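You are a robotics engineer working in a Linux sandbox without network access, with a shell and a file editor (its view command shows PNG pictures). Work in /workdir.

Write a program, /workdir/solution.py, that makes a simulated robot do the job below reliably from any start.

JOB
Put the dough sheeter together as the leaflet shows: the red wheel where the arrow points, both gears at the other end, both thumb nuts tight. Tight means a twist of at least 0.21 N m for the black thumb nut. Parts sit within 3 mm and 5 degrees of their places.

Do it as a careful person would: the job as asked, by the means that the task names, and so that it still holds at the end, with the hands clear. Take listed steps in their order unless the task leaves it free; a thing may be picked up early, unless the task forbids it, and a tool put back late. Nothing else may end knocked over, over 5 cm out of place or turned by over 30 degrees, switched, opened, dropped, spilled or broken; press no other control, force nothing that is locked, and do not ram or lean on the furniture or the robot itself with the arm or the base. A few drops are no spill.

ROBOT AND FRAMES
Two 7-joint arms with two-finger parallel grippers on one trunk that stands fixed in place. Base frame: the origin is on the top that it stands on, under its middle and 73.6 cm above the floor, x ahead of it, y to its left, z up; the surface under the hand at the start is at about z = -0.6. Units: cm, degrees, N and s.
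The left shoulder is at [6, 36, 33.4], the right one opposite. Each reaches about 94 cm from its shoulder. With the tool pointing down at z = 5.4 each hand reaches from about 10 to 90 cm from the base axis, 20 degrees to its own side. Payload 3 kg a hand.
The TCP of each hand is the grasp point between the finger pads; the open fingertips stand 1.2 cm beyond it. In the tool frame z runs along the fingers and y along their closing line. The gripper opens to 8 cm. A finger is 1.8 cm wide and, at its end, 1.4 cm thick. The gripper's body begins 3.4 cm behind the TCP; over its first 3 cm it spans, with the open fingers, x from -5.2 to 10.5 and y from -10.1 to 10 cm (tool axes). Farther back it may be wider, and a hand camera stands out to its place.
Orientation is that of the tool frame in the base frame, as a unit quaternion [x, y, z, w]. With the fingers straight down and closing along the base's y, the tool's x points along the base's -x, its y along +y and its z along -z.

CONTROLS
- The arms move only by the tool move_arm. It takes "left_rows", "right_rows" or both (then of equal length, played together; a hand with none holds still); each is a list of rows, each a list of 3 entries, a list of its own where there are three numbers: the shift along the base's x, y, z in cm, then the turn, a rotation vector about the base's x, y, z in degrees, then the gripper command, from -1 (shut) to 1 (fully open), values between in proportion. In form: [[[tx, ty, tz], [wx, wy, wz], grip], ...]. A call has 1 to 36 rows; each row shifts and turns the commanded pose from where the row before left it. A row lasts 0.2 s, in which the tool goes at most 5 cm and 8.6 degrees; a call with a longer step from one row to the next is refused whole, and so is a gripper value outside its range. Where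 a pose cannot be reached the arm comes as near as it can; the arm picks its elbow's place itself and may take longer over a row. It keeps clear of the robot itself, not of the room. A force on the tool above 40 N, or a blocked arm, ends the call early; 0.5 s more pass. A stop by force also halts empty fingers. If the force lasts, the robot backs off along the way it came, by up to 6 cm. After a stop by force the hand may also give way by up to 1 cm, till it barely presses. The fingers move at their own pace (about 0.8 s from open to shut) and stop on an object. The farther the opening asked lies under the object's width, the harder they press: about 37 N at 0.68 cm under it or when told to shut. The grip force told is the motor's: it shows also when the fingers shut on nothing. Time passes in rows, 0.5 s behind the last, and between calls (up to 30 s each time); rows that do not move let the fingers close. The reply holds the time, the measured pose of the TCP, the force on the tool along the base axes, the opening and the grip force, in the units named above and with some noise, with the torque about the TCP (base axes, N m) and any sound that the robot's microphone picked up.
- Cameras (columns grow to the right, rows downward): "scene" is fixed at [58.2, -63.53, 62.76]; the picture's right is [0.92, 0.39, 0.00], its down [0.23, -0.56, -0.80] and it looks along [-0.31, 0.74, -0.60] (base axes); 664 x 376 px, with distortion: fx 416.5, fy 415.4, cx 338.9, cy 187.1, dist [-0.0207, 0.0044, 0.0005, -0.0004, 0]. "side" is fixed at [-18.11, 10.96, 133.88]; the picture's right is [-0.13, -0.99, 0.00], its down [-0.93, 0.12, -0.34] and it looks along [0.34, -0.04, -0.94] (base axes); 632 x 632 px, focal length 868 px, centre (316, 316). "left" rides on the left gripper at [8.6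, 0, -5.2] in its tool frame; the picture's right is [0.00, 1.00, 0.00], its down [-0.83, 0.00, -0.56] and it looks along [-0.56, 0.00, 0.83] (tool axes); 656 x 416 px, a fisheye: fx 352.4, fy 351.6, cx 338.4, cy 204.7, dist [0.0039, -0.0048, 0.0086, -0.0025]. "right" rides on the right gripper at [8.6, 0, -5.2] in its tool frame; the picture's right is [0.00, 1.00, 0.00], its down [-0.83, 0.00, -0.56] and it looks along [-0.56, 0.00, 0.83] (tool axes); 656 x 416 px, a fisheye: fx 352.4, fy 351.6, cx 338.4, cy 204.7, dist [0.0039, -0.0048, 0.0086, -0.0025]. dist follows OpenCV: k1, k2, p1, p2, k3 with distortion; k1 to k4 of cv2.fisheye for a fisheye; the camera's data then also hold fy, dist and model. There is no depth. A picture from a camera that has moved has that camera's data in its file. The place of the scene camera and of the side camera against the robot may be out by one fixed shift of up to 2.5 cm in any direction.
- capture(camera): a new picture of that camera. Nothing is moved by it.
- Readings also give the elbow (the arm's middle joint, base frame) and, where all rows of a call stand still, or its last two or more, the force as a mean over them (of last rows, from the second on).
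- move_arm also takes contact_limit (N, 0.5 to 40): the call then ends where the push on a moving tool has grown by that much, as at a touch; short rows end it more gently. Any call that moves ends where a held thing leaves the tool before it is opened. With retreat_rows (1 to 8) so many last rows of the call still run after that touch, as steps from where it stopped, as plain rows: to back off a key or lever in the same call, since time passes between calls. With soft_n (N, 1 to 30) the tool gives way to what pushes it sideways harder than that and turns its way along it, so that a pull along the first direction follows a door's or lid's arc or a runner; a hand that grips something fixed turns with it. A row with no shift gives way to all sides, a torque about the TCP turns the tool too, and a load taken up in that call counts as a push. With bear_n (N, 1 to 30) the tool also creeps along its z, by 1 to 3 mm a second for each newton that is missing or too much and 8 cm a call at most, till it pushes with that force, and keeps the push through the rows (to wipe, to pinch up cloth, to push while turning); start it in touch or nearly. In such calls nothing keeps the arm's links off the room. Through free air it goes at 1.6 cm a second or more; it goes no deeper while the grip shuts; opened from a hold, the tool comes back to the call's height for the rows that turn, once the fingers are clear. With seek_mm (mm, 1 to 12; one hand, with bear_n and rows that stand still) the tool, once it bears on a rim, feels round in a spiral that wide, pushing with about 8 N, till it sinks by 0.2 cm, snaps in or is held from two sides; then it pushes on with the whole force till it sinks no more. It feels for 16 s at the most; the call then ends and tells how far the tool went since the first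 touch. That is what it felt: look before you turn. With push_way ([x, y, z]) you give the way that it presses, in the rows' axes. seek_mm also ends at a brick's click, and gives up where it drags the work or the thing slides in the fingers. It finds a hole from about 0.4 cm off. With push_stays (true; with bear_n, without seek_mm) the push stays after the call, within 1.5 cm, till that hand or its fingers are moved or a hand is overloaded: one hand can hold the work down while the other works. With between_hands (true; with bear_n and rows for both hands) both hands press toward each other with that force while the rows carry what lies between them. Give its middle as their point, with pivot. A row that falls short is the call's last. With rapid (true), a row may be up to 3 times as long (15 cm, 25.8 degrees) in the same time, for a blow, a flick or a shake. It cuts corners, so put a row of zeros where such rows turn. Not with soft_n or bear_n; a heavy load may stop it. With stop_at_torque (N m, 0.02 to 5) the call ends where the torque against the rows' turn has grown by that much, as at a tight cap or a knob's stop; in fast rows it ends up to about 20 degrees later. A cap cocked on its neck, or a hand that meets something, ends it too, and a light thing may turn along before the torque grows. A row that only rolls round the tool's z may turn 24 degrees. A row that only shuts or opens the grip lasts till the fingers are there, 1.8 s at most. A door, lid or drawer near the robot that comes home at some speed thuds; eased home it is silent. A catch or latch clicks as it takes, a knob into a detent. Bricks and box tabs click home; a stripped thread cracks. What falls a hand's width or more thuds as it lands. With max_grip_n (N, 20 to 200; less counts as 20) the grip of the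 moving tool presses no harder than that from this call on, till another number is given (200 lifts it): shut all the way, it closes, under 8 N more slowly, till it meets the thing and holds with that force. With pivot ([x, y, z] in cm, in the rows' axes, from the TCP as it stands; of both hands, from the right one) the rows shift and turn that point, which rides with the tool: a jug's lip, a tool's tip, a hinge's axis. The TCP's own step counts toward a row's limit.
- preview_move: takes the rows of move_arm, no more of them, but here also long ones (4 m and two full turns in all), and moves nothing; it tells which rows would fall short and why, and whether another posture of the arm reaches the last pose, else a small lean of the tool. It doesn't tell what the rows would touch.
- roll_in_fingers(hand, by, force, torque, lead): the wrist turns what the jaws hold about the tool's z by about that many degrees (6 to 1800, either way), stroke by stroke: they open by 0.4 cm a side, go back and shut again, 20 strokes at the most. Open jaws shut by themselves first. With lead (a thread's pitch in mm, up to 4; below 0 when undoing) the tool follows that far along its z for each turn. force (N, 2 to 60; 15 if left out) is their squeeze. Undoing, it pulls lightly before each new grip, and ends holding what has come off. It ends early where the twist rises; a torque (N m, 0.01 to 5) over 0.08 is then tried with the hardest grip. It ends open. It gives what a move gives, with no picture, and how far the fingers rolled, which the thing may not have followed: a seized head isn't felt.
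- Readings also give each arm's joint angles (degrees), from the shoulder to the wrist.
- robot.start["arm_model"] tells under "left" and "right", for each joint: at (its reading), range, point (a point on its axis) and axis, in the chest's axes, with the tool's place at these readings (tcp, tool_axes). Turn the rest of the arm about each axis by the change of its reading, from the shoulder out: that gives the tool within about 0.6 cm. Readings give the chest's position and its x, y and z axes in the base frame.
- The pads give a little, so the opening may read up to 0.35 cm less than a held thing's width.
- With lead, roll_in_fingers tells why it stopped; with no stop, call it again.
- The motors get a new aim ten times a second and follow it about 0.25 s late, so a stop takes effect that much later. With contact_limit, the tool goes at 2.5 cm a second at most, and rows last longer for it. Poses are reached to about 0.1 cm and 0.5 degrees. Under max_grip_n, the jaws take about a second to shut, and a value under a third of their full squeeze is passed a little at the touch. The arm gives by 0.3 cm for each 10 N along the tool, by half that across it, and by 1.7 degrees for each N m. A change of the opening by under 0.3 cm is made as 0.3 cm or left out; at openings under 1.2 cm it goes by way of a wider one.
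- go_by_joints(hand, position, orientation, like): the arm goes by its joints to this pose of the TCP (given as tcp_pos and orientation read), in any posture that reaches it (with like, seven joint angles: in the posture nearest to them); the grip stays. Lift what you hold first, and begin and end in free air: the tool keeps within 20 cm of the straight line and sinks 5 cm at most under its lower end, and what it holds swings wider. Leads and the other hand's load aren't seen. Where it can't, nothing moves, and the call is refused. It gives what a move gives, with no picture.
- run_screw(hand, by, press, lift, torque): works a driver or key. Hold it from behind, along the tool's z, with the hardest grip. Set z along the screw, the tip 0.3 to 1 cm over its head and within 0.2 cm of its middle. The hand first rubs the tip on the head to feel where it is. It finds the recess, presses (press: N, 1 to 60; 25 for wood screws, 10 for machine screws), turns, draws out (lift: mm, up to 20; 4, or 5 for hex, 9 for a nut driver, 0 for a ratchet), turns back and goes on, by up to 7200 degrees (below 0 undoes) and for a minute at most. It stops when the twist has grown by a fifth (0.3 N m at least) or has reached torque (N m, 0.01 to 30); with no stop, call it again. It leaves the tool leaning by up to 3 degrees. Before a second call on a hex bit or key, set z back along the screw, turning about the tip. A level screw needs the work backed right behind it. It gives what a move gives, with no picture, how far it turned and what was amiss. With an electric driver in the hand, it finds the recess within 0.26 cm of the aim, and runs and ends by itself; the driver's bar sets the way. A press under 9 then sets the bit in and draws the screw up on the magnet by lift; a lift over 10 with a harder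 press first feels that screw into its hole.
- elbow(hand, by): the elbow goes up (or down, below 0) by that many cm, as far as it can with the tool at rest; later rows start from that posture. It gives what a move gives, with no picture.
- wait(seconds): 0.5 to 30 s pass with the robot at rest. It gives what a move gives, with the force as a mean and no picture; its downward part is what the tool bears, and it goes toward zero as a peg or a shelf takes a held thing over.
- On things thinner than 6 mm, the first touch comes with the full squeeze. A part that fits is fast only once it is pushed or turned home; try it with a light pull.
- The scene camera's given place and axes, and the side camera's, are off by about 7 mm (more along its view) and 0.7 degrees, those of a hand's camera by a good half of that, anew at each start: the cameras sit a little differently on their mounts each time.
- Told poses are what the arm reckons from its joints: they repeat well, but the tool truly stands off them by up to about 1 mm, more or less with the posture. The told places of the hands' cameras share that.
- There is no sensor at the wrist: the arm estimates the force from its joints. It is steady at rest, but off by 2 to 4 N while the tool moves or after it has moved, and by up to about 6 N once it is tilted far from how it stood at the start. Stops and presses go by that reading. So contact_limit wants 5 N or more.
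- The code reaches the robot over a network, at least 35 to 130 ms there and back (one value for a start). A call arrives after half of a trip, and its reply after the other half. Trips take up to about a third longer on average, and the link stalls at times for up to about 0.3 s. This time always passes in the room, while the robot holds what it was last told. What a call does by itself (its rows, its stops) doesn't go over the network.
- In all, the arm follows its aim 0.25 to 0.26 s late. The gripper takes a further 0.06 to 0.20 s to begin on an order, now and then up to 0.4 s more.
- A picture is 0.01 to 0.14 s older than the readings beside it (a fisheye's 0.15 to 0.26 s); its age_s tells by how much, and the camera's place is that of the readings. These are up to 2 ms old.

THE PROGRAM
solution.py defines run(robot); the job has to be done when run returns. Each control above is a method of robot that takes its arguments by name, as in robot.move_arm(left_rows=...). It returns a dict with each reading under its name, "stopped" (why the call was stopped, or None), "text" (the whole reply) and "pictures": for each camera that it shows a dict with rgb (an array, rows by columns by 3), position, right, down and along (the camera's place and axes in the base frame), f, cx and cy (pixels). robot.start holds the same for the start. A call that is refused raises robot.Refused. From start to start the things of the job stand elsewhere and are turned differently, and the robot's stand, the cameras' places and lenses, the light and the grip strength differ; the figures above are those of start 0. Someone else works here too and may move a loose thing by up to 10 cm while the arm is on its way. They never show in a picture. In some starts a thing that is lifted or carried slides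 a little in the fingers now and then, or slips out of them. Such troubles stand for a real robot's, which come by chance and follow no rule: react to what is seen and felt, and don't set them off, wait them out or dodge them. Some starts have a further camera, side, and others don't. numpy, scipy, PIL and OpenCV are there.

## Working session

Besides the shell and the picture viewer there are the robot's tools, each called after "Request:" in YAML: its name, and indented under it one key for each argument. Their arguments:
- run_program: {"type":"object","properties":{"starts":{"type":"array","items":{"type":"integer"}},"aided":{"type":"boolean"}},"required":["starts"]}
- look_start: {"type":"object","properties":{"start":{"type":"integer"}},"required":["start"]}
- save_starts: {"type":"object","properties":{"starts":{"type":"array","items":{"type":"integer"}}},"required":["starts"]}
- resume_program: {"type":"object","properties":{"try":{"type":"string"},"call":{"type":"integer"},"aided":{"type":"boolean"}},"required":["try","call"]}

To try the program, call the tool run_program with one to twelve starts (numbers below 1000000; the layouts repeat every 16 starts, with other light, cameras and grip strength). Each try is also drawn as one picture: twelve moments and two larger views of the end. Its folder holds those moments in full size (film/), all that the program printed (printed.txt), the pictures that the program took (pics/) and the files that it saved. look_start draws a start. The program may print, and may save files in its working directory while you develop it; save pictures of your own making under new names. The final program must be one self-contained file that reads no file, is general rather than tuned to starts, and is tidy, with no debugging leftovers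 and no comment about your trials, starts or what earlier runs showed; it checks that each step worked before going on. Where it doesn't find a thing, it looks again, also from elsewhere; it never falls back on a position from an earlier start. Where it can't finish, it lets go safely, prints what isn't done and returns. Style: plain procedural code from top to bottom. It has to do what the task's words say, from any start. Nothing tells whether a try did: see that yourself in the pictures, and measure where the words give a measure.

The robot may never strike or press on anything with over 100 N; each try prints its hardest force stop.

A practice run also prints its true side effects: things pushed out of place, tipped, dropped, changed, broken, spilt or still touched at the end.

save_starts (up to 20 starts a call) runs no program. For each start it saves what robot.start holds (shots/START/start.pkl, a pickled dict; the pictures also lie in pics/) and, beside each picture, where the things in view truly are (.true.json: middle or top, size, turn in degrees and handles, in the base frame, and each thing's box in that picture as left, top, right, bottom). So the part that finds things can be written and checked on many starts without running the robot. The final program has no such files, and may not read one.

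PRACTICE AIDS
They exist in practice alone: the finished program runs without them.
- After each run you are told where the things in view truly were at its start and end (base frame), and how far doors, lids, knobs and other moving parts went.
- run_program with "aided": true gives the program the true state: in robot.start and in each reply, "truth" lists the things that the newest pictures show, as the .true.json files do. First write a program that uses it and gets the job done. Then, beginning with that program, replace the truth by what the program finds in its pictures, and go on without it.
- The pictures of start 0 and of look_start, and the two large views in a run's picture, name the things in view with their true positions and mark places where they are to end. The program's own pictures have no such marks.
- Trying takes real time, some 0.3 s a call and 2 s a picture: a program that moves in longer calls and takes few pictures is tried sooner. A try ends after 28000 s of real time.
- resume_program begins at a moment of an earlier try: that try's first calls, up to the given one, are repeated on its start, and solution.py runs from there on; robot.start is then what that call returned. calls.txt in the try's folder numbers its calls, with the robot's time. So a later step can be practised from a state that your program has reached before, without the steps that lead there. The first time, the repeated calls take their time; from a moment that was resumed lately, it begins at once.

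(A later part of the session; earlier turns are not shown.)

```bash
cd /workdir && cat src/d_arm.py src/e_motion.py
```

```text
# ---------------------------------------------------------------- arm kinematics

def make_arm(start, hand):
    """Joint axes and a cover of spheres (link, middle, radius) from the robot's own description."""
    told = start['arm_model'][hand]
    chest = np.array(start['chest position'], float)
    point, axis = np.array(told['point']) + chest, unit(np.array(told['axis']))
    tool = pose(told['tcp'] + chest, Rotation.from_matrix(np.array(told['tool_axes']).T).as_matrix())
    shoulder, upper, elbow, wrist = point[1], point[2], point[3], point[4]
    fore = axis[4] * np.sign((wrist - elbow) @ axis[4])
    spheres = [(0, shoulder - Z * drop, 6.2) for drop in (7, 13, 19)]
    spheres += [(1, shoulder + (upper - shoulder) * share, 6.2) for share in (0.25, 0.45, 0.65, 0.85)]
    spheres += [(3, wrist - fore * back, 6.0) for back in (38, 32, 26, 20)]
    spheres += [(4, wrist, 5.8)]
    for a in SIGNS:
        spheres += [(0, shoulder + a * 6.5 * axis[1], 6.5), (2, elbow + a * 5.5 * axis[3], 6.2),
                    (4, wrist + a * 7.5 * axis[5], 5.0)]
        spheres += [(4, wrist - fore * back + a * aside * axis[5], 4.0) for back, aside in ((7, 8.5), (14, 6.5))]
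    spheres += [(5, apply(tool, (0, 0, -back)), 5.2) for back in (18, 24)]
    link, middle, radius = (np.array(column) for column in zip(*spheres))
    cross = np.array([np.cross(np.eye(3), way) for way in axis])
    return {'at': np.array(told['at']), 'range': np.array(told['range']), 'point': point, 'axis': axis,
            'cross': cross, 'tool': tool, 'link': link, 'middle': middle, 'radius': radius}


def link_motions(arm, joints):
    """For rows of joint angles, how each link is turned and shifted from the described posture."""
    angle = np.radians(joints - arm['at'])[:, :, None, None]
    single = np.eye(3) + np.sin(angle) * arm['cross'] + (1 - np.cos(angle)) * (arm['cross'] @ arm['cross'])
    offset = arm['point'] - (single @ arm['point'][:, :, None])[..., 0]
    turns, shifts = [single[:, 0]], [offset[:, 0]]
    for joint in range(1, 7):
        shifts.append(shifts[-1] + (turns[-1] @ offset[:, joint, :, None])[..., 0])
        turns.append(turns[-1] @ single[:, joint])
    return np.stack(turns, 1), np.stack(shifts, 1)


def tool_poses(arm, turns, shifts):
    poses = np.tile(np.eye(4), (len(turns), 1, 1))
    poses[:, :3, :3], poses[:, :3, 3] = turns[:, 6], shifts[:, 6]
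    return poses @ arm['tool']


def sphere_middles(arm, turns, shifts):
    return (turns[:, arm['link']] @ arm['middle'][:, :, None])[..., 0] + shifts[:, arm['link']]


def solve_joints(arm, joints, targets, rounds, frozen=None):
    """Damped least squares towards the target poses; gives the joints and whether each got there."""
    joints = np.array(joints, float)
    for index in range(rounds + 1):
        turns, shifts = link_motions(arm, joints)
        poses = tool_poses(arm, turns, shifts)
        swing = Rotation.from_matrix(targets[..., :3, :3] @ poses[:, :3, :3].transpose(0, 2, 1)).as_rotvec()
        error = np.c_[targets[..., :3, 3] - poses[:, :3, 3], 25 * swing]
        size = np.linalg.norm(error, axis=1)
        if index == rounds or size.max() < 0.01:
            return joints, size < 0.08
        axes = (turns @ arm['axis'][:, :, None])[..., 0]
        points = (turns @ arm['point'][:, :, None])[..., 0] + shifts
        slope = np.concatenate([np.cross(axes, poses[:, None, :3, 3] - points), 25 * axes], 2)
        if frozen is not None:
            slope[:, frozen] = 0
        error *= np.minimum(1, 12 / np.maximum(size, 1e-9))[:, None]
        damping = (0.2 + np.minimum(size, 10))[:, None, None] * np.eye(6)
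        step = slope @ np.linalg.solve(slope.transpose(0, 2, 1) @ slope + damping, error[:, :, None])
        joints = np.clip(joints + np.degrees(step[..., 0]), *arm['range'].T)


def bearing_and_roll(arm, tool):
    """The first and last joint's angles for a tool pose, roughly, with the elbow straight up."""
    inward = np.sign(arm['axis'][0][2])
    bearing = inward * heading(tool[:3, 3] - arm['point'][0])
    return bearing, wrapped(bearing - inward * heading(-tool[:3, 0]) + 45) - 45


def postures(arm, targets):
    """Postures with differently swung elbows that put the tool at the targets, with each one's target."""
    seeds, which = [], []
    for index, target in enumerate(targets):
        bearing, roll = bearing_and_roll(arm, target)
        for swing in (0, -20, 20, -40, 40, -60, 60, -80, 80, -100, 100):
            for wrap in [0] if abs(roll + 45) < 110 else [0, -360 * np.sign(roll + 45)]:
                seeds.append([bearing - swing, -10, swing, 135, 0, 50, np.clip(roll + wrap, -200, 110)])
                which.append(index)
    joints, reached = solve_joints(arm, seeds, np.array(targets)[which], 28, frozen=2)
    return joints[reached], np.array(which)[reached]


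def limit_room(arm, joints):
    return np.minimum(joints - arm['range'][:, 0], arm['range'][:, 1] - joints).min(-1)


def between(first, second, step=3.0, step_angle=8.0):
    """Poses along the straight way from one pose to another, without the first."""
    swing = rotation_vector(second[:3, :3] @ first[:3, :3].T)
    count = int(max(1, np.ceil(distance(first, second) / step), np.ceil(np.linalg.norm(swing) / step_angle)))
    return [pose(first[:3, 3] + share * (second[:3, 3] - first[:3, 3]),
                 nudge(np.r_[0, 0, 0, swing * share])[:3, :3] @ first[:3, :3])
            for share in np.arange(1, count + 1) / count]




# ---------------------------------------------------------------- clearances

WAY_MARGIN = 2.0
JOINT_WEIGHTS = np.array([1, 1, 1, 1, 0.6, 0.6, 0.3])
PARKED = np.array([0, -25, 0, 110, 0, 80, 0.0])
OPEN_AIR = np.array([34, 0, 36])


def make_thing(kind, at, scale, shape=None):
    return {'kind': kind, 'model': shape or MODELS[kind], 'pose': at, 'scale': scale, 'placed': False, 'tries': 0}


def model_points(shape):
    if 'points' not in shape:
        solids = np.r_[shape['solids'], WHEEL_SWEEP] if shape is MODELS['wheel roller'] else shape['solids']
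        shape['points'] = surface_points(solids, shape['spacing'] * 1.2)
    return shape['points']


def thing_points(thing, at=None):
    return apply(thing['pose'] if at is None else at, model_points(thing['model']) * thing['scale'])


def thinned(points, spacing):
    return points[np.unique(np.round(points / spacing), axis=0, return_index=True)[1]]


def group_points(group, spacing):
    return thinned(np.concatenate([apply(at, surface_points(solids, spacing)) for at, solids in group]), spacing / 2)


def tool_now(job, hand):
    reply = job['reply']
    return pose(reply[hand + '_tcp_pos'], Rotation.from_quat(reply[hand + '_orientation']).as_matrix())


def joints_now(job, hand):
    return np.array(job['reply'][hand + '_joint angles'], float)


def opening_now(job, hand):
    return job['reply'][hand + '_gripper_width']


def held_by(job, hand):
    return job['held'] if job['held'] and job['held']['hand'] == hand else None


def hand_cover(job, hand):
    """Coarse points on a hand and on what it holds, in the tool's axes."""
    points = [job['hand points'], surface_points(finger_solids(opening_now(job, hand)), 2.5)]
    held = held_by(job, hand)
    if held:
        points.append(thinned(thing_points(held['thing'], held['seat']), 1.2))
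    return np.concatenate(points)


def lying_things(job, without=()):
    gone = [*without, job['held']['thing']] if job['held'] else without
    return [thing for thing in job['things'] if not any(thing is other for other in gone)]


def surroundings(job, hand, without=()):
    """Points on all that an arm has to keep clear of."""
    other = OTHER[hand]
    arm = job['arms'][other]
    middles = sphere_middles(arm, *link_motions(arm, joints_now(job, other)[None]))[0]
    ball = unit(surface_points(np.array([box((0, 0, 0), (1, 1, 1))], float), 0.4))
    points = np.concatenate([job['robot points'], apply(tool_now(job, other), hand_cover(job, other)),
                             (middles[:, None] + (arm['radius'][:, None, None] + 0.5) * ball).reshape(-1, 3)]
                            + [thing_points(thing) for thing in lying_things(job, without)])
    return {'points': points, 'tree': cKDTree(points, balanced_tree=False), 'cover': hand_cover(job, hand),
            'arm': job['arms'][hand]}


def wall_room(job, points):
    """How far points are from the table and the walls."""
    return (job['bounds'][:, 3] - points @ job['bounds'][:, :3].T).min(-1)


def arm_room(job, hand, joints, scene, with_hand=True):
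    """For rows of joint angles, the least gap to the surroundings and to the arm's own foot."""
    arm = job['arms'][hand]
    turns, shifts = link_motions(arm, joints)
    middles, radii, link = sphere_middles(arm, turns, shifts), arm['radius'], arm['link']
    gaps = np.minimum(scene['tree'].query(middles[:, link > 0], distance_upper_bound=14)[0],
                      wall_room(job, middles[:, link > 0])) - radii[link > 0]
    tools = tool_poses(arm, turns, shifts)
    cover = scene['cover'] @ tools[:, :3, :3].transpose(0, 2, 1) + tools[:, None, :3, 3]
    room = np.minimum(gaps.min(1), 6)
    for row in range(len(joints)):
        wrist = cdist(middles[row, link >= 4], middles[row, link <= 1]) - radii[link >= 4, None] - radii[link <= 1]
        own = cdist(cover[row], middles[row, link <= 3]) - radii[link <= 3]
        room[row] = min(room[row], wrist.min() + 1, own.min())
    if with_hand:
        gaps = np.minimum(scene['tree'].query(cover, distance_upper_bound=7)[0] - 0.6, wall_room(job, cover))
        room = np.minimum(room, gaps.min(1))
    return room


def make_gauge(group, low, high):
    """A table of the distances to a group of solids, in steps of a millimetre."""
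    lines = [np.arange(first, last, 0.1) for first, last in zip(low, high)]
    layers = []
    for x in lines[0]:
        points = np.stack(np.meshgrid(x, lines[1], lines[2], indexing='ij'), -1).reshape(-1, 3)
        layers.append(np.min([inside_distance(solids, apply(inverse(at), points)) for at, solids in group], 0))
    return np.float32(low), np.array(layers, np.float32).reshape([len(line) for line in lines])


def read_gauge(gauge, x, y, z):
    low, table = gauge
    index = 0
    for values, first, size in zip((x, y, z), low, table.shape):
        index = index * size + np.clip((values - first) * 10 + 0.5, 0, size - 1).astype(np.int32)
    return table.ravel()[index]


def hand_room(job, points, tools, openings):
    """For each tool pose and opening, the least gap between the hand and the points, up to a centimetre."""
    tools, gaps = np.float32(tools), []
    points, halves = np.float32(points).T, np.broadcast_to(np.float32(openings) / 2, len(tools))
    for first in range(0, len(tools), 16):
        part = slice(first, first + 16)
        x, y, z = (tools[part, :3, :3].transpose(0, 2, 1) @ (points - tools[part, :3, 3:])).transpose(1, 0, 2)
        y = np.abs(y)
        row, column = np.nonzero((x > -6.2) & (x < 12) & (y < 11.4) & (z > -20) & (z < 2.2))
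        x, y, z = x[row, column], y[row, column], z[row, column]
        least = np.ones(len(halves[part]), np.float32)
        np.minimum.at(least, row, np.minimum(read_gauge(job['body gauge'], x, y, z),
                                             read_gauge(job['finger gauge'], x, y - halves[part][row], z)))
        gaps.append(least)
    return np.concatenate(gaps)


# ---------------------------------------------------------------- moving

def take_reply(job, hand, reply, aim=None):
    """Keeps a move's readings and the pose that the arm now aims at; tells whether it went through."""
    job['reply'] = reply
    now = tool_now(job, hand)
    aim = now if aim is None else aim
    through = not reply['stopped'] and distance(now, aim) < 0.7 and angle_between(now, aim) < 3
    debug_move(job, hand, through, aim)
    job['aim'][hand] = aim if through else now
    held = held_by(job, hand)
    if held:
        held['thing']['pose'] = now @ held['seat']
        if opening_now(job, hand) < 0.45 * held['opening'] or 'left the tool' in (reply['stopped'] or ''):
            raise InterruptedError('the ' + held['thing']['kind'] + ' slipped out of the fingers')
    return through


def rows_to(job, hand, targets, step=4.0):
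    rows, last = [], job['aim'][hand]
    for target in targets:
        for stage in between(last, target, step):
            swing = rotation_vector(stage[:3, :3] @ last[:3, :3].T)
            rows.append([(stage[:3, 3] - last[:3, 3]).tolist(), swing.tolist(), job['grip'][hand]])
            last = stage
    return rows


def glide(job, hand, *targets, step=4.0, **options):
    """Moves the tool in straight lines; tells whether it got there."""
    rows = rows_to(job, hand, targets, step)
    for first in range(0, len(rows), 36):
        part, aim = rows[first:first + 36], job['aim'][hand]
        for shift, swing, _ in part:
            aim = pose(aim[:3, 3] + shift, nudge(np.r_[shift, swing])[:3, :3] @ aim[:3, :3])
        if not take_reply(job, hand, job['robot'].move_arm(**{hand + '_rows': part}, **options), aim):
            return False
    return True


def set_opening(job, hand, opening, **options):
    job['grip'][hand] = float(np.clip(opening / 4 - 1, -1, 1))
    glide(job, hand, job['aim'][hand], **options)


def follow(arm, joints, targets):
    """The postures that an arm takes along a straight way of its tool, or None."""
    way = []
    for target in targets:
        joints, reached = solve_joints(arm, [joints], target, 8)
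        joints = joints[0]
        if not reached[0] or limit_room(arm, joints) < 1:
            return None
        way.append(joints)
    return np.array(way)


def tool_at(arm, joints):
    return tool_poses(arm, *link_motions(arm, np.array([joints], float)))[0]


def apart(first, second):
    """How far postures are from each other."""
    return (np.abs(second - first) * JOINT_WEIGHTS).max(-1)


def step_out(job, arm, joints, whim):
    """A posture with the tool a step higher and nearer to the open air; whim lets it stray from that."""
    at, chance = tool_at(arm, joints), job['chance']
    way = unit(Z * (at[2, 3] < OPEN_AIR[2]) + whim * (unit(OPEN_AIR - at[:3, 3]) + chance.normal(0, 0.8, 3)))
    swing = np.degrees(np.cross(Z, at[:3, 2])) * chance.uniform(0, 0.6) + Z * chance.normal(0, 20)
    target = pose(at[:3, 3] + way * (6 + whim * chance.uniform(-3, 6)), nudge(np.r_[0, 0, 0, whim * swing])[:3, :3] @ at[:3, :3])
    joints = solve_joints(arm, [joints + whim * chance.normal(0, 5, 7)], target, 8)[0][0]
    return np.clip(joints, *(arm['range'] + (4, -4)).T)


def find_route(job, hand, goal, scene):
    """Postures between which an arm can go straight in its joints to a goal, or None.

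    Branches grow out from both ends till two can be joined. Near a cramped end less room will do.
    """
    ends = np.array([joints_now(job, hand), goal])
    rooms = arm_room(job, hand, ends, scene)

    def is_clear(first, second):
        way = np.linspace(first, second, 2 + int(apart(first, second) / 2))
        need = np.minimum(WAY_MARGIN, (rooms + 0.06 * apart(way[:, None], ends)).min(1)) - 0.2
        return all((arm_room(job, hand, way[part::4], scene) >= need[part::4]).all() for part in range(min(4, len(way))))

    trees, route = [[[end]] for end in ends], list(ends) if is_clear(*ends) else None
    for attempt in range(0 if route else 240):
        own, others = trees[attempt % 2], trees[1 - attempt % 2]
        branch = own[-1] if attempt < 8 else own[int(len(own) * np.sqrt(job['chance'].random()))]
        tip = step_out(job, job['arms'][hand], branch[-1], float(attempt >= 8))
        if is_clear(branch[-1], tip):
            own.append(branch + [tip])
            nearest = sorted(others, key=lambda other: apart(other[-1], tip) - 12 * len(other))[:2]
            route = next((own[-1] + other[::-1] for other in nearest if is_clear(tip, other[-1])), None)
            if route:
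                route = route[::-1] if attempt % 2 else route
                break
    for index in range(len(route or ())):
        while index + 2 < len(route) and is_clear(route[index], route[index + 2]):
            del route[index + 1]
    return route


def hop(job, hand, first, second):
    """Goes from one posture to the next. A long or refused way is taken in halves, a short refused one in rows."""
    target = tool_at(job['arms'][hand], second)
    if apart(first, second) < 60:
        try:
            return take_reply(job, hand, job['robot'].go_by_joints(
                hand=hand, position=target[:3, 3].tolist(), like=second.tolist(),
                orientation=Rotation.from_matrix(target[:3, :3]).as_quat().tolist()), target)
        except job['robot'].Refused:
            debug('refused', hand, first, second, _sys.exc_info()[1])
            if apart(first, second) < 6:
                return glide(job, hand, target, step=2)
    return hop(job, hand, first, (first + second) / 2) and hop(job, hand, (first + second) / 2, second)


def travel(job, hand, goal, scene):
    """Takes an arm through free air to a posture; tells whether it got there."""
    route = find_route(job, hand, goal, scene)
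    debug_route(job, hand, goal, route)
    return bool(route) and all(hop(job, hand, *pair) for pair in zip(route, route[1:]))


def park(job, hand):
    if np.abs(joints_now(job, hand) - PARKED).max() < 12:
        return True
    return any(travel(job, hand, PARKED, surroundings(job, hand)) for _ in range(2))


def take_turn(job, hand):
    """Only one arm works at a time; the other waits high above its own side."""
    if not park(job, OTHER[hand]):
        raise RuntimeError('the ' + OTHER[hand] + ' arm finds no way out')


def posture_cost(arm, joints, near):
    """A posture is handy if it is near, plain, and far from the joints' ends and from a straight wrist."""
    return ((np.abs(joints - near) * JOINT_WEIGHTS).sum(-1) * 0.3 + np.abs(joints[..., [2, 4]]).sum(-1) * 0.3
            + np.maximum(0, 15 - limit_room(arm, joints)) * 4 + np.maximum(0, 20 - joints[..., 5]))


def clear_postures(job, hand, targets, scene, margin, with_hand=True, count=3):
    """The handiest postures with room that put the tool at one of the targets, with the target's index."""
    arm = job['arms'][hand]
    joints, which = postures(arm, targets)
    cost = posture_cost(arm, joints, joints_now(job, hand))
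    usable = (limit_room(arm, joints) > 3) & (np.abs(joints[:, 0]) < 125) & (np.abs(joints[:, 1] - 7) < 69)
    order = np.argsort(np.where(usable, cost, np.inf))[:usable.sum()]
    found = []
    for first in range(0, len(order), 12):
        part = order[first:first + 12]
        room = arm_room(job, hand, joints[part], scene, with_hand)
        found += [(cost[row] + 12 * max(0, 4 - gap), row) for row, gap in zip(part, room) if gap > margin]
        if len(found) >= count:
            break
    return [(joints[row], which[row]) for _, row in sorted(found)[:count]]


# ---------------------------------------------------------------- looking

def take_view(job, hand):
    picture = job['robot'].capture(camera=hand)['pictures'][hand]
    view = make_view(picture, hand, job['told mounts'][hand], opening_now(job, hand))
    keep_view(job, view, picture)
    return view


def camera_of(job, view):
    return view['tool'] @ job['mounts'][view['hand']]


def look_from(job, hand, eye, target, scene, steepest=70):
    """Takes a picture of a target from a place, if the arm can get its camera there."""
    along = unit(np.asarray(target, float) - eye)
    right = unit(np.cross(along, Z + 0.001 * X))
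    straight = pose(eye, np.c_[right, np.cross(along, right), along])
    targets = np.array([straight @ pose(axes=turn(Z, roll)) @ inverse(job['mounts'][hand]) for roll in range(0, 360, 30)])
    covers = scene['cover'][::3] @ targets[:, :3, :3].transpose(0, 2, 1) + targets[:, None, :3, 3]
    room = np.minimum(scene['tree'].query(covers, distance_upper_bound=4)[0], wall_room(job, covers)).min(1)
    targets = targets[(room > WAY_MARGIN) & (targets[:, 2, 2] < -np.cos(np.radians(steepest)))]
    if len(targets):
        for joints, _ in clear_postures(job, hand, targets, scene, WAY_MARGIN, count=2):
            if travel(job, hand, joints, scene):
                return take_view(job, hand)
    return None
```

```bash
cd /workdir && cat src/f_find.py src/g_room.py
```

```text
# ---------------------------------------------------------------- colours seen from above

CELL = 0.25
GRID = np.stack(np.meshgrid(np.arange(-10, 85, CELL), np.arange(-75, 90, CELL), indexing='ij'), -1)
FEET = make_thing('feet', pose(), 1.0, model([*ROBOT_FIXED[0][1], *(rod_z(6, a * 36, 14, 40, 6.2) for a in SIGNS)], 1.0))


def tints(rgb):
    """Redness, yellowness and lightness."""
    red, green, blue = np.moveaxis(np.log(rgb.astype(np.float32) + 6), -1, 0)
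    return np.stack([red - green, (red + green) / 2 - blue, (red + green + blue) / 3], -1)


def set_white(job, hand):
    """The grey fingers give a camera's colour cast, and the table the tint of the wood."""
    views = [view for view in job['views'] if view['hand'] == hand]
    fingers = surface_points(finger_solids(views[0]['opening']), 0.3)
    pixels = project(views[0]['lens'], apply(inverse(job['mounts'][hand]), fingers[fingers[:, 2] < -0.5]))
    pixels = pixels[None, pixels[:, 1] < views[0]['rgb'].shape[0] - 4]
    white = np.median([tints(sample(view['rgb'], pixels))[0] for view in views], (0, 1)) * (1, 1, 0)
    seen = np.concatenate([tints(view['rgb'][::8, ::8]).reshape(-1, 3) for view in views]) - white
    job['white'][hand], job['wood'][hand] = white, np.median(seen[(seen[:, 1] > 0.1) & (seen[:, 0] > 0)], 0)


def ramp(values, low, high):
    return np.clip((values - low) / (high - low), 0, 1)


def colour_share(job, view, colour):
    """For each pixel, how well it matches a colour."""
    if 'tints' not in view:
        view['tints'] = np.int16(1000 * (tints(cv2.blur(view['rgb'], (3, 3))) - job['white'][view['hand']]))
    red, yellow, light = (layer * np.float32(0.001) for layer in cv2.split(view['tints']))
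    wood = job['wood'][view['hand']].tolist()
    grey = ramp(yellow, 0.75 * wood[1], 0.35 * wood[1]) * ramp(np.abs(red - 0.01), 0.14, 0.07)
    return {'green': lambda: ramp(red, -0.06, -0.16),
            'red': lambda: ramp(red, 0.4, 0.65),
            'brass': lambda: ramp(yellow - wood[1], 0.15, 0.45) * ramp(red, 0.7, 0.5),
            'white': lambda: grey * ramp(light - wood[2], -0.15, 0.25),
            'black': lambda: grey * ramp(light - wood[2], 0.45, 0.1) * ramp(yellow, -0.2, -0.1),
            'steel': lambda: grey,
            'grain': lambda: np.clip(light - cv2.GaussianBlur(light, (0, 0), 4), -0.04, 0.04),
            'wood': lambda: ramp(yellow + red, 0, 1.2 * (wood[0] + wood[1]))}[colour]()


def blot(mask, view, points):
    """Blanks the outline of points given in the camera's axes."""
    points = points[points[:, 2] > 0.3 * np.linalg.norm(points, axis=1)]
    if len(points):
        cv2.fillConvexPoly(mask, cv2.convexHull(project(view['lens'], points).astype(np.int32)), 0)


def clear_pixels(job, view, things):
    """Where a picture shows neither the robot nor one of the things; the flat bases of the stands stay clear."""
    mask = np.ones(view['rgb'].shape[:2], np.float32)
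    mask[[0, -1]] = mask[:, [0, -1]] = 0
    back = inverse(camera_of(job, view))
    groups = [(view['tool'], finger_solids(view['opening']), 1)] + [(view['tool'] @ at, solids, 1) for at, solids in HAND_BODY[:1]]
    feet = FEET['model']['solids']
    groups += [(pose(), feet[feet[:, 3] > 0], 1), (*ROBOT_FIXED[1], 1)]
    groups += [(thing['pose'], thing['model']['solids'][1 if thing['kind'] in STANDS else 0:], thing['scale'])
               for thing in things]
    for at, solids, scale in groups:
        for solid in solids[solids[:, 0] != HOLE]:
            blot(mask, view, apply(back @ at, scale * solid_hull(solid)))
    return cv2.erode(mask, np.ones((5, 5), np.uint8))


def solid_hull(solid):
    angle = np.linspace(0, 2 * np.pi, 16, endpoint=False)
    ring = np.c_[np.cos(angle), np.sin(angle)]
    ring = ring / np.abs(ring).max(1, keepdims=True) if solid[0] == BOX else ring
    spots = np.concatenate([np.c_[ring, np.full(16, end)] for end in (-1, 0, 1)])
    return solid[1:4] + solid[4:7] * np.roll(spots, 1 if solid[0] == ROD_X else 0, 1)


def from_above(job, views, colours, height, things):
    """Maps of the colours on a level plane, from all views that see it past the things."""
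    cells = np.dstack([GRID[::4, ::4], np.full(GRID[::4, ::4].shape[:2], height)])
    rows, columns = (np.indices(GRID.shape[:2]) / 4).astype(np.float32)
    total, weights = 0, 0.02
    for view in views:
        points = apply(inverse(camera_of(job, view)), cells)
        span = np.linalg.norm(points, axis=-1)
        worth = (30 / np.maximum(span, 30)) ** 2 * ((camera_of(job, view)[2, 3] - height) / span) ** 3
        coarse = np.dstack([project(view['lens'], points), worth]).astype(np.float32)
        fine = cv2.remap(coarse, columns, rows, cv2.INTER_LINEAR, borderMode=cv2.BORDER_REPLICATE)
        weight = sample(clear_pixels(job, view, things), fine) * fine[..., 2]
        total = total + np.array([sample(colour_share(job, view, colour), fine) for colour in colours]) * weight
        weights = weights + weight
    return dict(zip(colours, total / weights))


def map_peaks(maps, patches, yaws, count, apart, region=True):
    """The best places for a pattern of patches: (colour, x, half length, half width, weight of the rim) each."""
    reach = int(max(abs(x) + length + width for _, x, length, width, _ in patches) / CELL) + 6
    spots = np.moveaxis(np.indices((2 * reach + 1,) * 2) - reach, 0, -1) * CELL
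    best, turned = np.full(GRID.shape[:2], -1.0), np.zeros(GRID.shape[:2])
    for yaw in yaws:
        local, kernels = spots @ turn(Z, yaw)[:2, :2], {}
        for colour, x, length, width, rim_weight in patches:
            out = (np.abs(local - (x, 0)) - (length, width)).max(-1)
            inside, rim = out < 0, (out > 0.4) & (out < 1.4)
            kernels[colour] = kernels.get(colour, 0) + inside / inside.sum() - rim_weight * rim / rim.sum()
        score = sum(cv2.filter2D(maps[colour], -1, kernels[colour]) for colour in kernels) / len(patches)
        turned[score > best], best = yaw, np.maximum(best, score)
    best, peaks = best * region, []
    for _ in range(count):
        cell = np.unravel_index(best.argmax(), best.shape)
        peaks.append((best[cell], GRID[cell], turned[cell]))
        best[np.linalg.norm(GRID - GRID[cell], axis=-1) < apart] = -1
    return peaks


# ---------------------------------------------------------------- fitting things to pictures


def edge_maps(view):
    """How near each pixel is to a colour step, for eight directions of the step."""
    if 'edges' not in view:
        across, down = (cv2.Sobel(view['image'], -1, *order) / 4 for order in ((1, 0), (0, 1)))
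        xx, yy, xy = (across * across).sum(-1), (down * down).sum(-1), (across * down).sum(-1)
        slope = np.sqrt(xx + yy)
        strength = np.clip((slope - view['grain']) / (slope + 4 * view['grain']), 0, 1)
        doubled = np.arctan2(2 * xy, xx - yy)
        layers = [strength * np.maximum(np.cos(doubled - index * np.pi / 4), 0) ** 2 for index in range(8)]
        view['edges'] = np.array([255 * cv2.GaussianBlur(cv2.dilate(layer, np.ones((3, 3), np.uint8)), (0, 0), 1.2)
                                  for layer in layers], np.uint8)
    return view['edges']


def screens_in(job, view, things):
    """What may hide a thing in a view: the fingers and the given things."""
    back = inverse(camera_of(job, view))
    return ([(finger_solids(view['opening']) + np.r_[0, 0, 0, 0, 0.15, 0.15, 0.15, 0, 0], back @ view['tool'], 1)]
            + [(thing['model']['solids'], back @ thing['pose'], thing['scale']) for thing in things])


def screening(job, view, thing):
    """The known things, and the robot's feet, that lie near the line of sight to a thing."""
    eye = camera_of(job, view)[:3, 3]
    line = np.linspace(eye, thing['pose'][:3, 3], 30)
    size = np.linalg.norm(model_points(thing['model']), axis=1).max() + 1
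    return [other for other in job['things'] + [FEET] if other is not thing and other['kind'] != 'board' and
            inside_distance(other['model']['solids'], apply(inverse(other['pose']), line) / other['scale']).min() < size]


def best_views(job, views, thing, count):
    """The views that show most of a thing, from differing sides."""
    worth, ways = [], []
    for view in views:
        camera = camera_of(job, view)
        way = camera[:3, 3] - thing['pose'][:3, 3]
        screens = screens_in(job, view, screening(job, view, thing))
        seen = visible_edges(view, thing['model'], inverse(camera) @ thing['pose'], thing['scale'], screens)
        worth.append(len(seen['points']) ** 2 / max(np.linalg.norm(way), 18))
        ways.append(unit(way))
    worth, ways, chosen = np.array(worth), np.array(ways), []
    floor = 0.06 * worth.max()
    while len(chosen) < count and worth.max() > floor:
        chosen.append(worth.argmax())
        worth *= np.clip(np.linalg.norm(ways - ways[chosen[-1]], axis=1) * 2 + 0.3, 0, 1)
        worth[chosen] = 0
    return [views[index] for index in chosen]


def best_poses(job, views, thing, poses, span, count):
    """Of the poses, each shifted within a span, those whose outlines lie best on the pictures' edges."""
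    shifts = np.stack(np.meshgrid(*[np.linspace(-half, half, 2 * int(np.ceil(half / 0.25)) + 1) for half in span]),
                      -1).reshape(-1, 3)
    total, samples = np.zeros((len(poses), len(shifts))), np.full((len(poses), 1), 10.0)
    for view in views:
        back, maps = inverse(camera_of(job, view)), edge_maps(view)
        screens = screens_in(job, view, screening(job, view, thing))
        for index, at in enumerate(poses):
            edges = visible_edges(view, thing['model'], back @ at, thing['scale'], screens)
            some = slice(None, None, 1 + len(edges['points']) // 120)
            points = apply(back @ at, edges['points'][some] * thing['scale'])
            pixels, normal = edges['pixels'][some], edges['normal'][some]
            slope = np.stack([project(view['lens'], points + way) - pixels for way in back[:3, :3].T], -1)
            column, row = np.moveaxis(np.rint(pixels[..., None] + slope @ shifts.T).astype(int), 1, 0)
            layer = np.rint(np.arctan2(normal[:, 1], normal[:, 0]) * 8 / np.pi).astype(int) % 8
            total[index] += maps[layer[:, None], row.clip(0, maps.shape[1] - 1), column.clip(0, maps.shape[2] - 1)].sum(0)
            samples[index] += len(points)
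    score = total / samples
    return [shifted(poses[index], shifts[score[index].argmax()]) for index in np.argsort(-score.max(1))[:count]]


def fit_thing(job, views, thing, at, spread=(1, 1, 1, 15, 15, 15), reaches=(6, 4, 3, 2), about=None):
    """A thing's pose that fits the views, from a first guess, and the share of its edges that were found.

    spread tells how far the guess may be off along and about the axes of the pose about, or the base's.
    """
    about = pose(at[:3, 3]) if about is None else about
    backs, rest = [inverse(camera_of(job, view)) @ about for view in views], inverse(about) @ at
    sights = [(view, thing['model'], screens_in(job, view, screening(job, view, thing))) for view in views]
    values, share = fit_edges(sights, lambda six: [(back @ nudge(six) @ rest, thing['scale']) for back in backs],
                              spread, reaches)
    return about @ nudge(values) @ rest, share


def calibrate(job, views, reaches):
    """Fits the frame's pose and size, and how the cameras truly sit on the hands."""
    frame, told = job['frame'], job['told mounts']
    start = frame['pose']
    before = [np.r_[off[:3, 3], rotation_vector(off[:3, :3])]
              for off in (inverse(told[hand]) @ job['mounts'][hand] for hand in HANDS)]

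    def unpack(values):
        mounts = {hand: told[hand] @ nudge(before[side] + values[7 + 6 * side:13 + 6 * side])
                  for side, hand in enumerate(HANDS)}
        return start @ nudge(values[:6]), frame['scale'] + values[6] / 10, mounts

    def place(values):
        at, scale, mounts = unpack(values)
        return [(inverse(view['tool'] @ mounts[view['hand']]) @ at, scale) for view in views]

    sights = [(view, frame['model'], screens_in(job, view, [])) for view in views]
    spread = [1, 1, 1, 0.1, 0.1, 3, 0.4] + [0.15, 0.15, 0.3, 0.3, 0.3, 0.3] * 2
    values, share = fit_edges(sights, place, spread, reaches)
    frame['pose'], frame['scale'], job['mounts'] = unpack(values)
    return share


# ---------------------------------------------------------------- the frame and the room

def find_frame(job):
    """Finds the frame in the first pictures; tells whether its edges fit."""
    views, best = job['views'], (0, None, None, None)
    green = from_above(job, views, ['green'], 0.4, [])
    (_, place, yaw), = map_peaks(green, [('green', 0, 9.5, 8, 0.5)], range(-180, 0, 6), 1, 10)
    frame = job['frame'] = make_thing('frame', pose((*place, -0.4), turn(Z, yaw)), 1.0)
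    job['things'] = [frame]
    near = best_views(job, views, frame, 12)
    poses = [frame['pose'] @ pose(axes=turn(Z, quarter + off)) for quarter in (0, 90) for off in range(-9, 10, 3)]
    for scale in (0.94, 1.0, 1.06, 0.88, 1.12):
        frame['scale'], job['mounts'] = scale, dict(job['told mounts'])
        frame['pose'], = best_poses(job, near[:6], frame, poses, (2, 2, 0.75), 1)
        share = calibrate(job, near, (12, 8, 5, 4, 3, 2))
        if share > best[0]:
            best = share, frame['pose'], frame['scale'], job['mounts']
        if share > 0.48:
            break
    _, frame['pose'], frame['scale'], job['mounts'] = best
    return best[0] > 0.36


def table_height(job):
    return job['frame']['pose'][2, 3]


def on_table(job, margin):
    """Which cells of the maps lie within the walls."""
    return (job['bounds'][1:, 3] - GRID @ job['bounds'][1:, :2].T).min(-1) > margin


def find_walls(job, wood):
    """Takes each edge of the table, but the robot's own, for a wall."""
    bounds = [[0, 0, -1, -table_height(job)]]
    for bearing, nearest in ((0, 62), (90, 40), (-90, 40)):
        best = 0, None, None
        for angle in bearing + np.arange(-15, 15.1, 0.5):
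            normal = turn(Z, angle)[:, 0]
            offsets = np.maximum(GRID @ normal[:2], 0).ravel()
            profile = np.bincount((offsets / CELL).astype(int), wood.ravel())
            step = np.convolve(profile, np.r_[-np.ones(6), np.ones(6)], 'same')
            step[:int(nearest / CELL)] = step[-20:] = 0
            if step.max() > best[0]:
                best = step.max(), normal, step.argmax() * CELL
        bounds.append([*best[1], max(best[2], 36 * abs(best[1][1]) + 15)])
    job['bounds'] = np.array(bounds)


def find_leaflet(job, wood):
    """The leaflet hides the wood behind the frame and leans away from the robot."""
    bare = (1 - wood) * on_table(job, 1) * (GRID[..., 0] > job['frame']['pose'][0, 3] + 8)
    best = 0, None
    patches = [('bare', 4, 4, 20.5, 0.4), ('wood', -2, 1.5, 20.5, 0)]
    for _, place, yaw in map_peaks({'bare': bare, 'wood': wood}, patches, range(-30, 31, 3), 4, 3):
        for scale in (0.96, 1.0, 1.04):
            poses = [pose((*place, table_height(job)), turn(Z, yaw + off - 90) @ turn(X, LEAFLET_LEAN))
                     @ pose((0, 15.3 * scale, 0)) for off in range(-6, 7, 2)]
            sheet = make_thing('leaflet', poses[3], scale, SHEET)
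            views = best_views(job, job['views'], sheet, 6)
            at, share = fit_thing(job, views, sheet, best_poses(job, views, sheet, poses, (3, 4, 0), 1)[0],
                                  (1, 1, 1, 0.1, 0.1, 2), (8, 5, 3))
            if share > best[0]:
                best = share, make_thing('leaflet', at, scale, LEAFLET)
        if best[0] > 0.5:
            break
    job['things'].append(best[1])
    return best[0]


def footprint(thing, margin):
    """Which cells of the maps lie under a thing's bounding box."""
    points = thing_points(thing, pose(axes=turn(Z, -heading(thing['pose'][:3, 0])) @ thing['pose'][:3, :3]))[:, :2]
    local = (GRID - thing['pose'][:2, 3]) @ turn(Z, heading(thing['pose'][:3, 0]))[:2, :2]
    return ((local > points.min(0) - margin) & (local < points.max(0) + margin)).all(-1)


def stripe_map(job):
    """Where the table bears the boldly striped wood of the parts board and the roller rest."""
    grain = from_above(job, job['views'], ['grain'], table_height(job) + 1, job['things'])['grain']
    across, down = cv2.Sobel(grain, -1, 1, 0), cv2.Sobel(grain, -1, 0, 1)
    xx, yy, xy = (cv2.GaussianBlur(square, (0, 0), 1.5) for square in (across * across, down * down, across * down))
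    bold = np.sqrt(np.hypot(xx - yy, 2 * xy))
    usual = np.median(bold[on_table(job, 2) & (bold > 0.002)])
    return cv2.medianBlur(ramp(bold, 1.3 * usual, 2.6 * usual).astype(np.float32), 5)


def striped_patch(job, stripes, region):
    """The pose and half sizes of the largest striped rectangle in a region."""
    (_, place, _), = map_peaks({'stripes': stripes}, [('stripes', 0, 8, 8, 0)], [0], 1, 1, region)
    steps, best = np.arange(-20, 20, CELL), (-np.inf, None, None)
    spots = np.stack(np.meshgrid(steps, steps, indexing='ij'), -1)
    for yaw in np.arange(0, 90, 1.5):
        cells = (place + spots @ turn(Z, yaw)[:2, :2].T - GRID[0, 0]) / CELL
        local, spans = sample(stripes * region, cells[..., ::-1]) - 0.36, [slice(50, 110)] * 2
        for axis in (0, 1, 0, 1):
            sums = np.r_[0, np.cumsum((local[:, spans[1]] if axis == 0 else local[spans[0]].T).sum(1))]
            first, last = np.indices((len(sums),) * 2)
            gain = np.where(np.abs((last - first) * CELL - 20) < 6, sums[last] - sums[first], -np.inf)
            spans[axis] = slice(*np.unravel_index(gain.argmax(), gain.shape))
        low, high = (steps[0] + CELL * (np.array(ends) - 0.5) for ends in zip(*[(span.start, span.stop) for span in spans]))
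        at = pose((*place, table_height(job)), turn(Z, yaw)) @ pose((*(low + high) / 2, 0))
        best = max(best, (gain.max(), at, (high - low) / 2 - 0.4), key=lambda trial: trial[0])
    return best[1:]


def find_stands(job):
    """Finds the roller rest by its forks, under a roller or in a striped patch; the other patch is the board."""
    stripes = stripe_map(job)
    filled, region, seeds = stripes.copy(), on_table(job, 0) & ~footprint(job['frame'], 0), []
    for thing in job['things']:
        if thing['kind'] in KINDS and thing_points(thing)[:, 2].min() > table_height(job) + 0.6:
            filled[footprint(thing, 0.5) & (stripes < 0.6)] = 0.6
            if 'roller' in thing['kind']:
                under = pose((*thing['pose'][:2, 3], table_height(job)), turn(Z, heading(thing['pose'][:3, 0])))
                seeds += [under @ pose((0, a * 4.56, 0)) for a in SIGNS]
    at, half = striped_patch(job, filled, region)
    seeds += [at, striped_patch(job, filled, region & ~footprint(make_thing('board', at, 1.0, parts_board(*half)), 1))[0]]
    rest, fits = make_thing('rest', at, job['frame']['scale']), []
    for rest['pose'] in seeds:
        views = best_views(job, job['views'], rest, 6)
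        poses = [rest['pose'] @ pose(axes=turn(Z, quarter + off)) for quarter in (0, 90) for off in range(-9, 10, 3)]
        guess, = best_poses(job, views[:4], rest, poses, (3, 3, 0), 1)
        fits.append(fit_thing(job, views, rest, guess, (1, 1, 0.1, 0.1, 0.1, 3)))
    rest['pose'] = max(fits, key=lambda fit: fit[1])[0]
    at, half = striped_patch(job, filled, region & ~footprint(rest, 1))
    boards = [make_thing('board', at @ pose(axes=turn(Z, 90 * quarter)), 1.0,
                         parts_board(*np.maximum(np.roll(half, quarter) + (0.6, -0.1), 10))) for quarter in range(4)]

    def stripes_on_rails(board):
        points = thing_points(board)
        cells = (points[points[:, 2] > table_height(job) + 1.5, :2] - GRID[0, 0]) / CELL
        return sample(stripes, cells[None, :, ::-1]).mean()

    job['things'] += [rest, min(boards, key=stripes_on_rails)]
```

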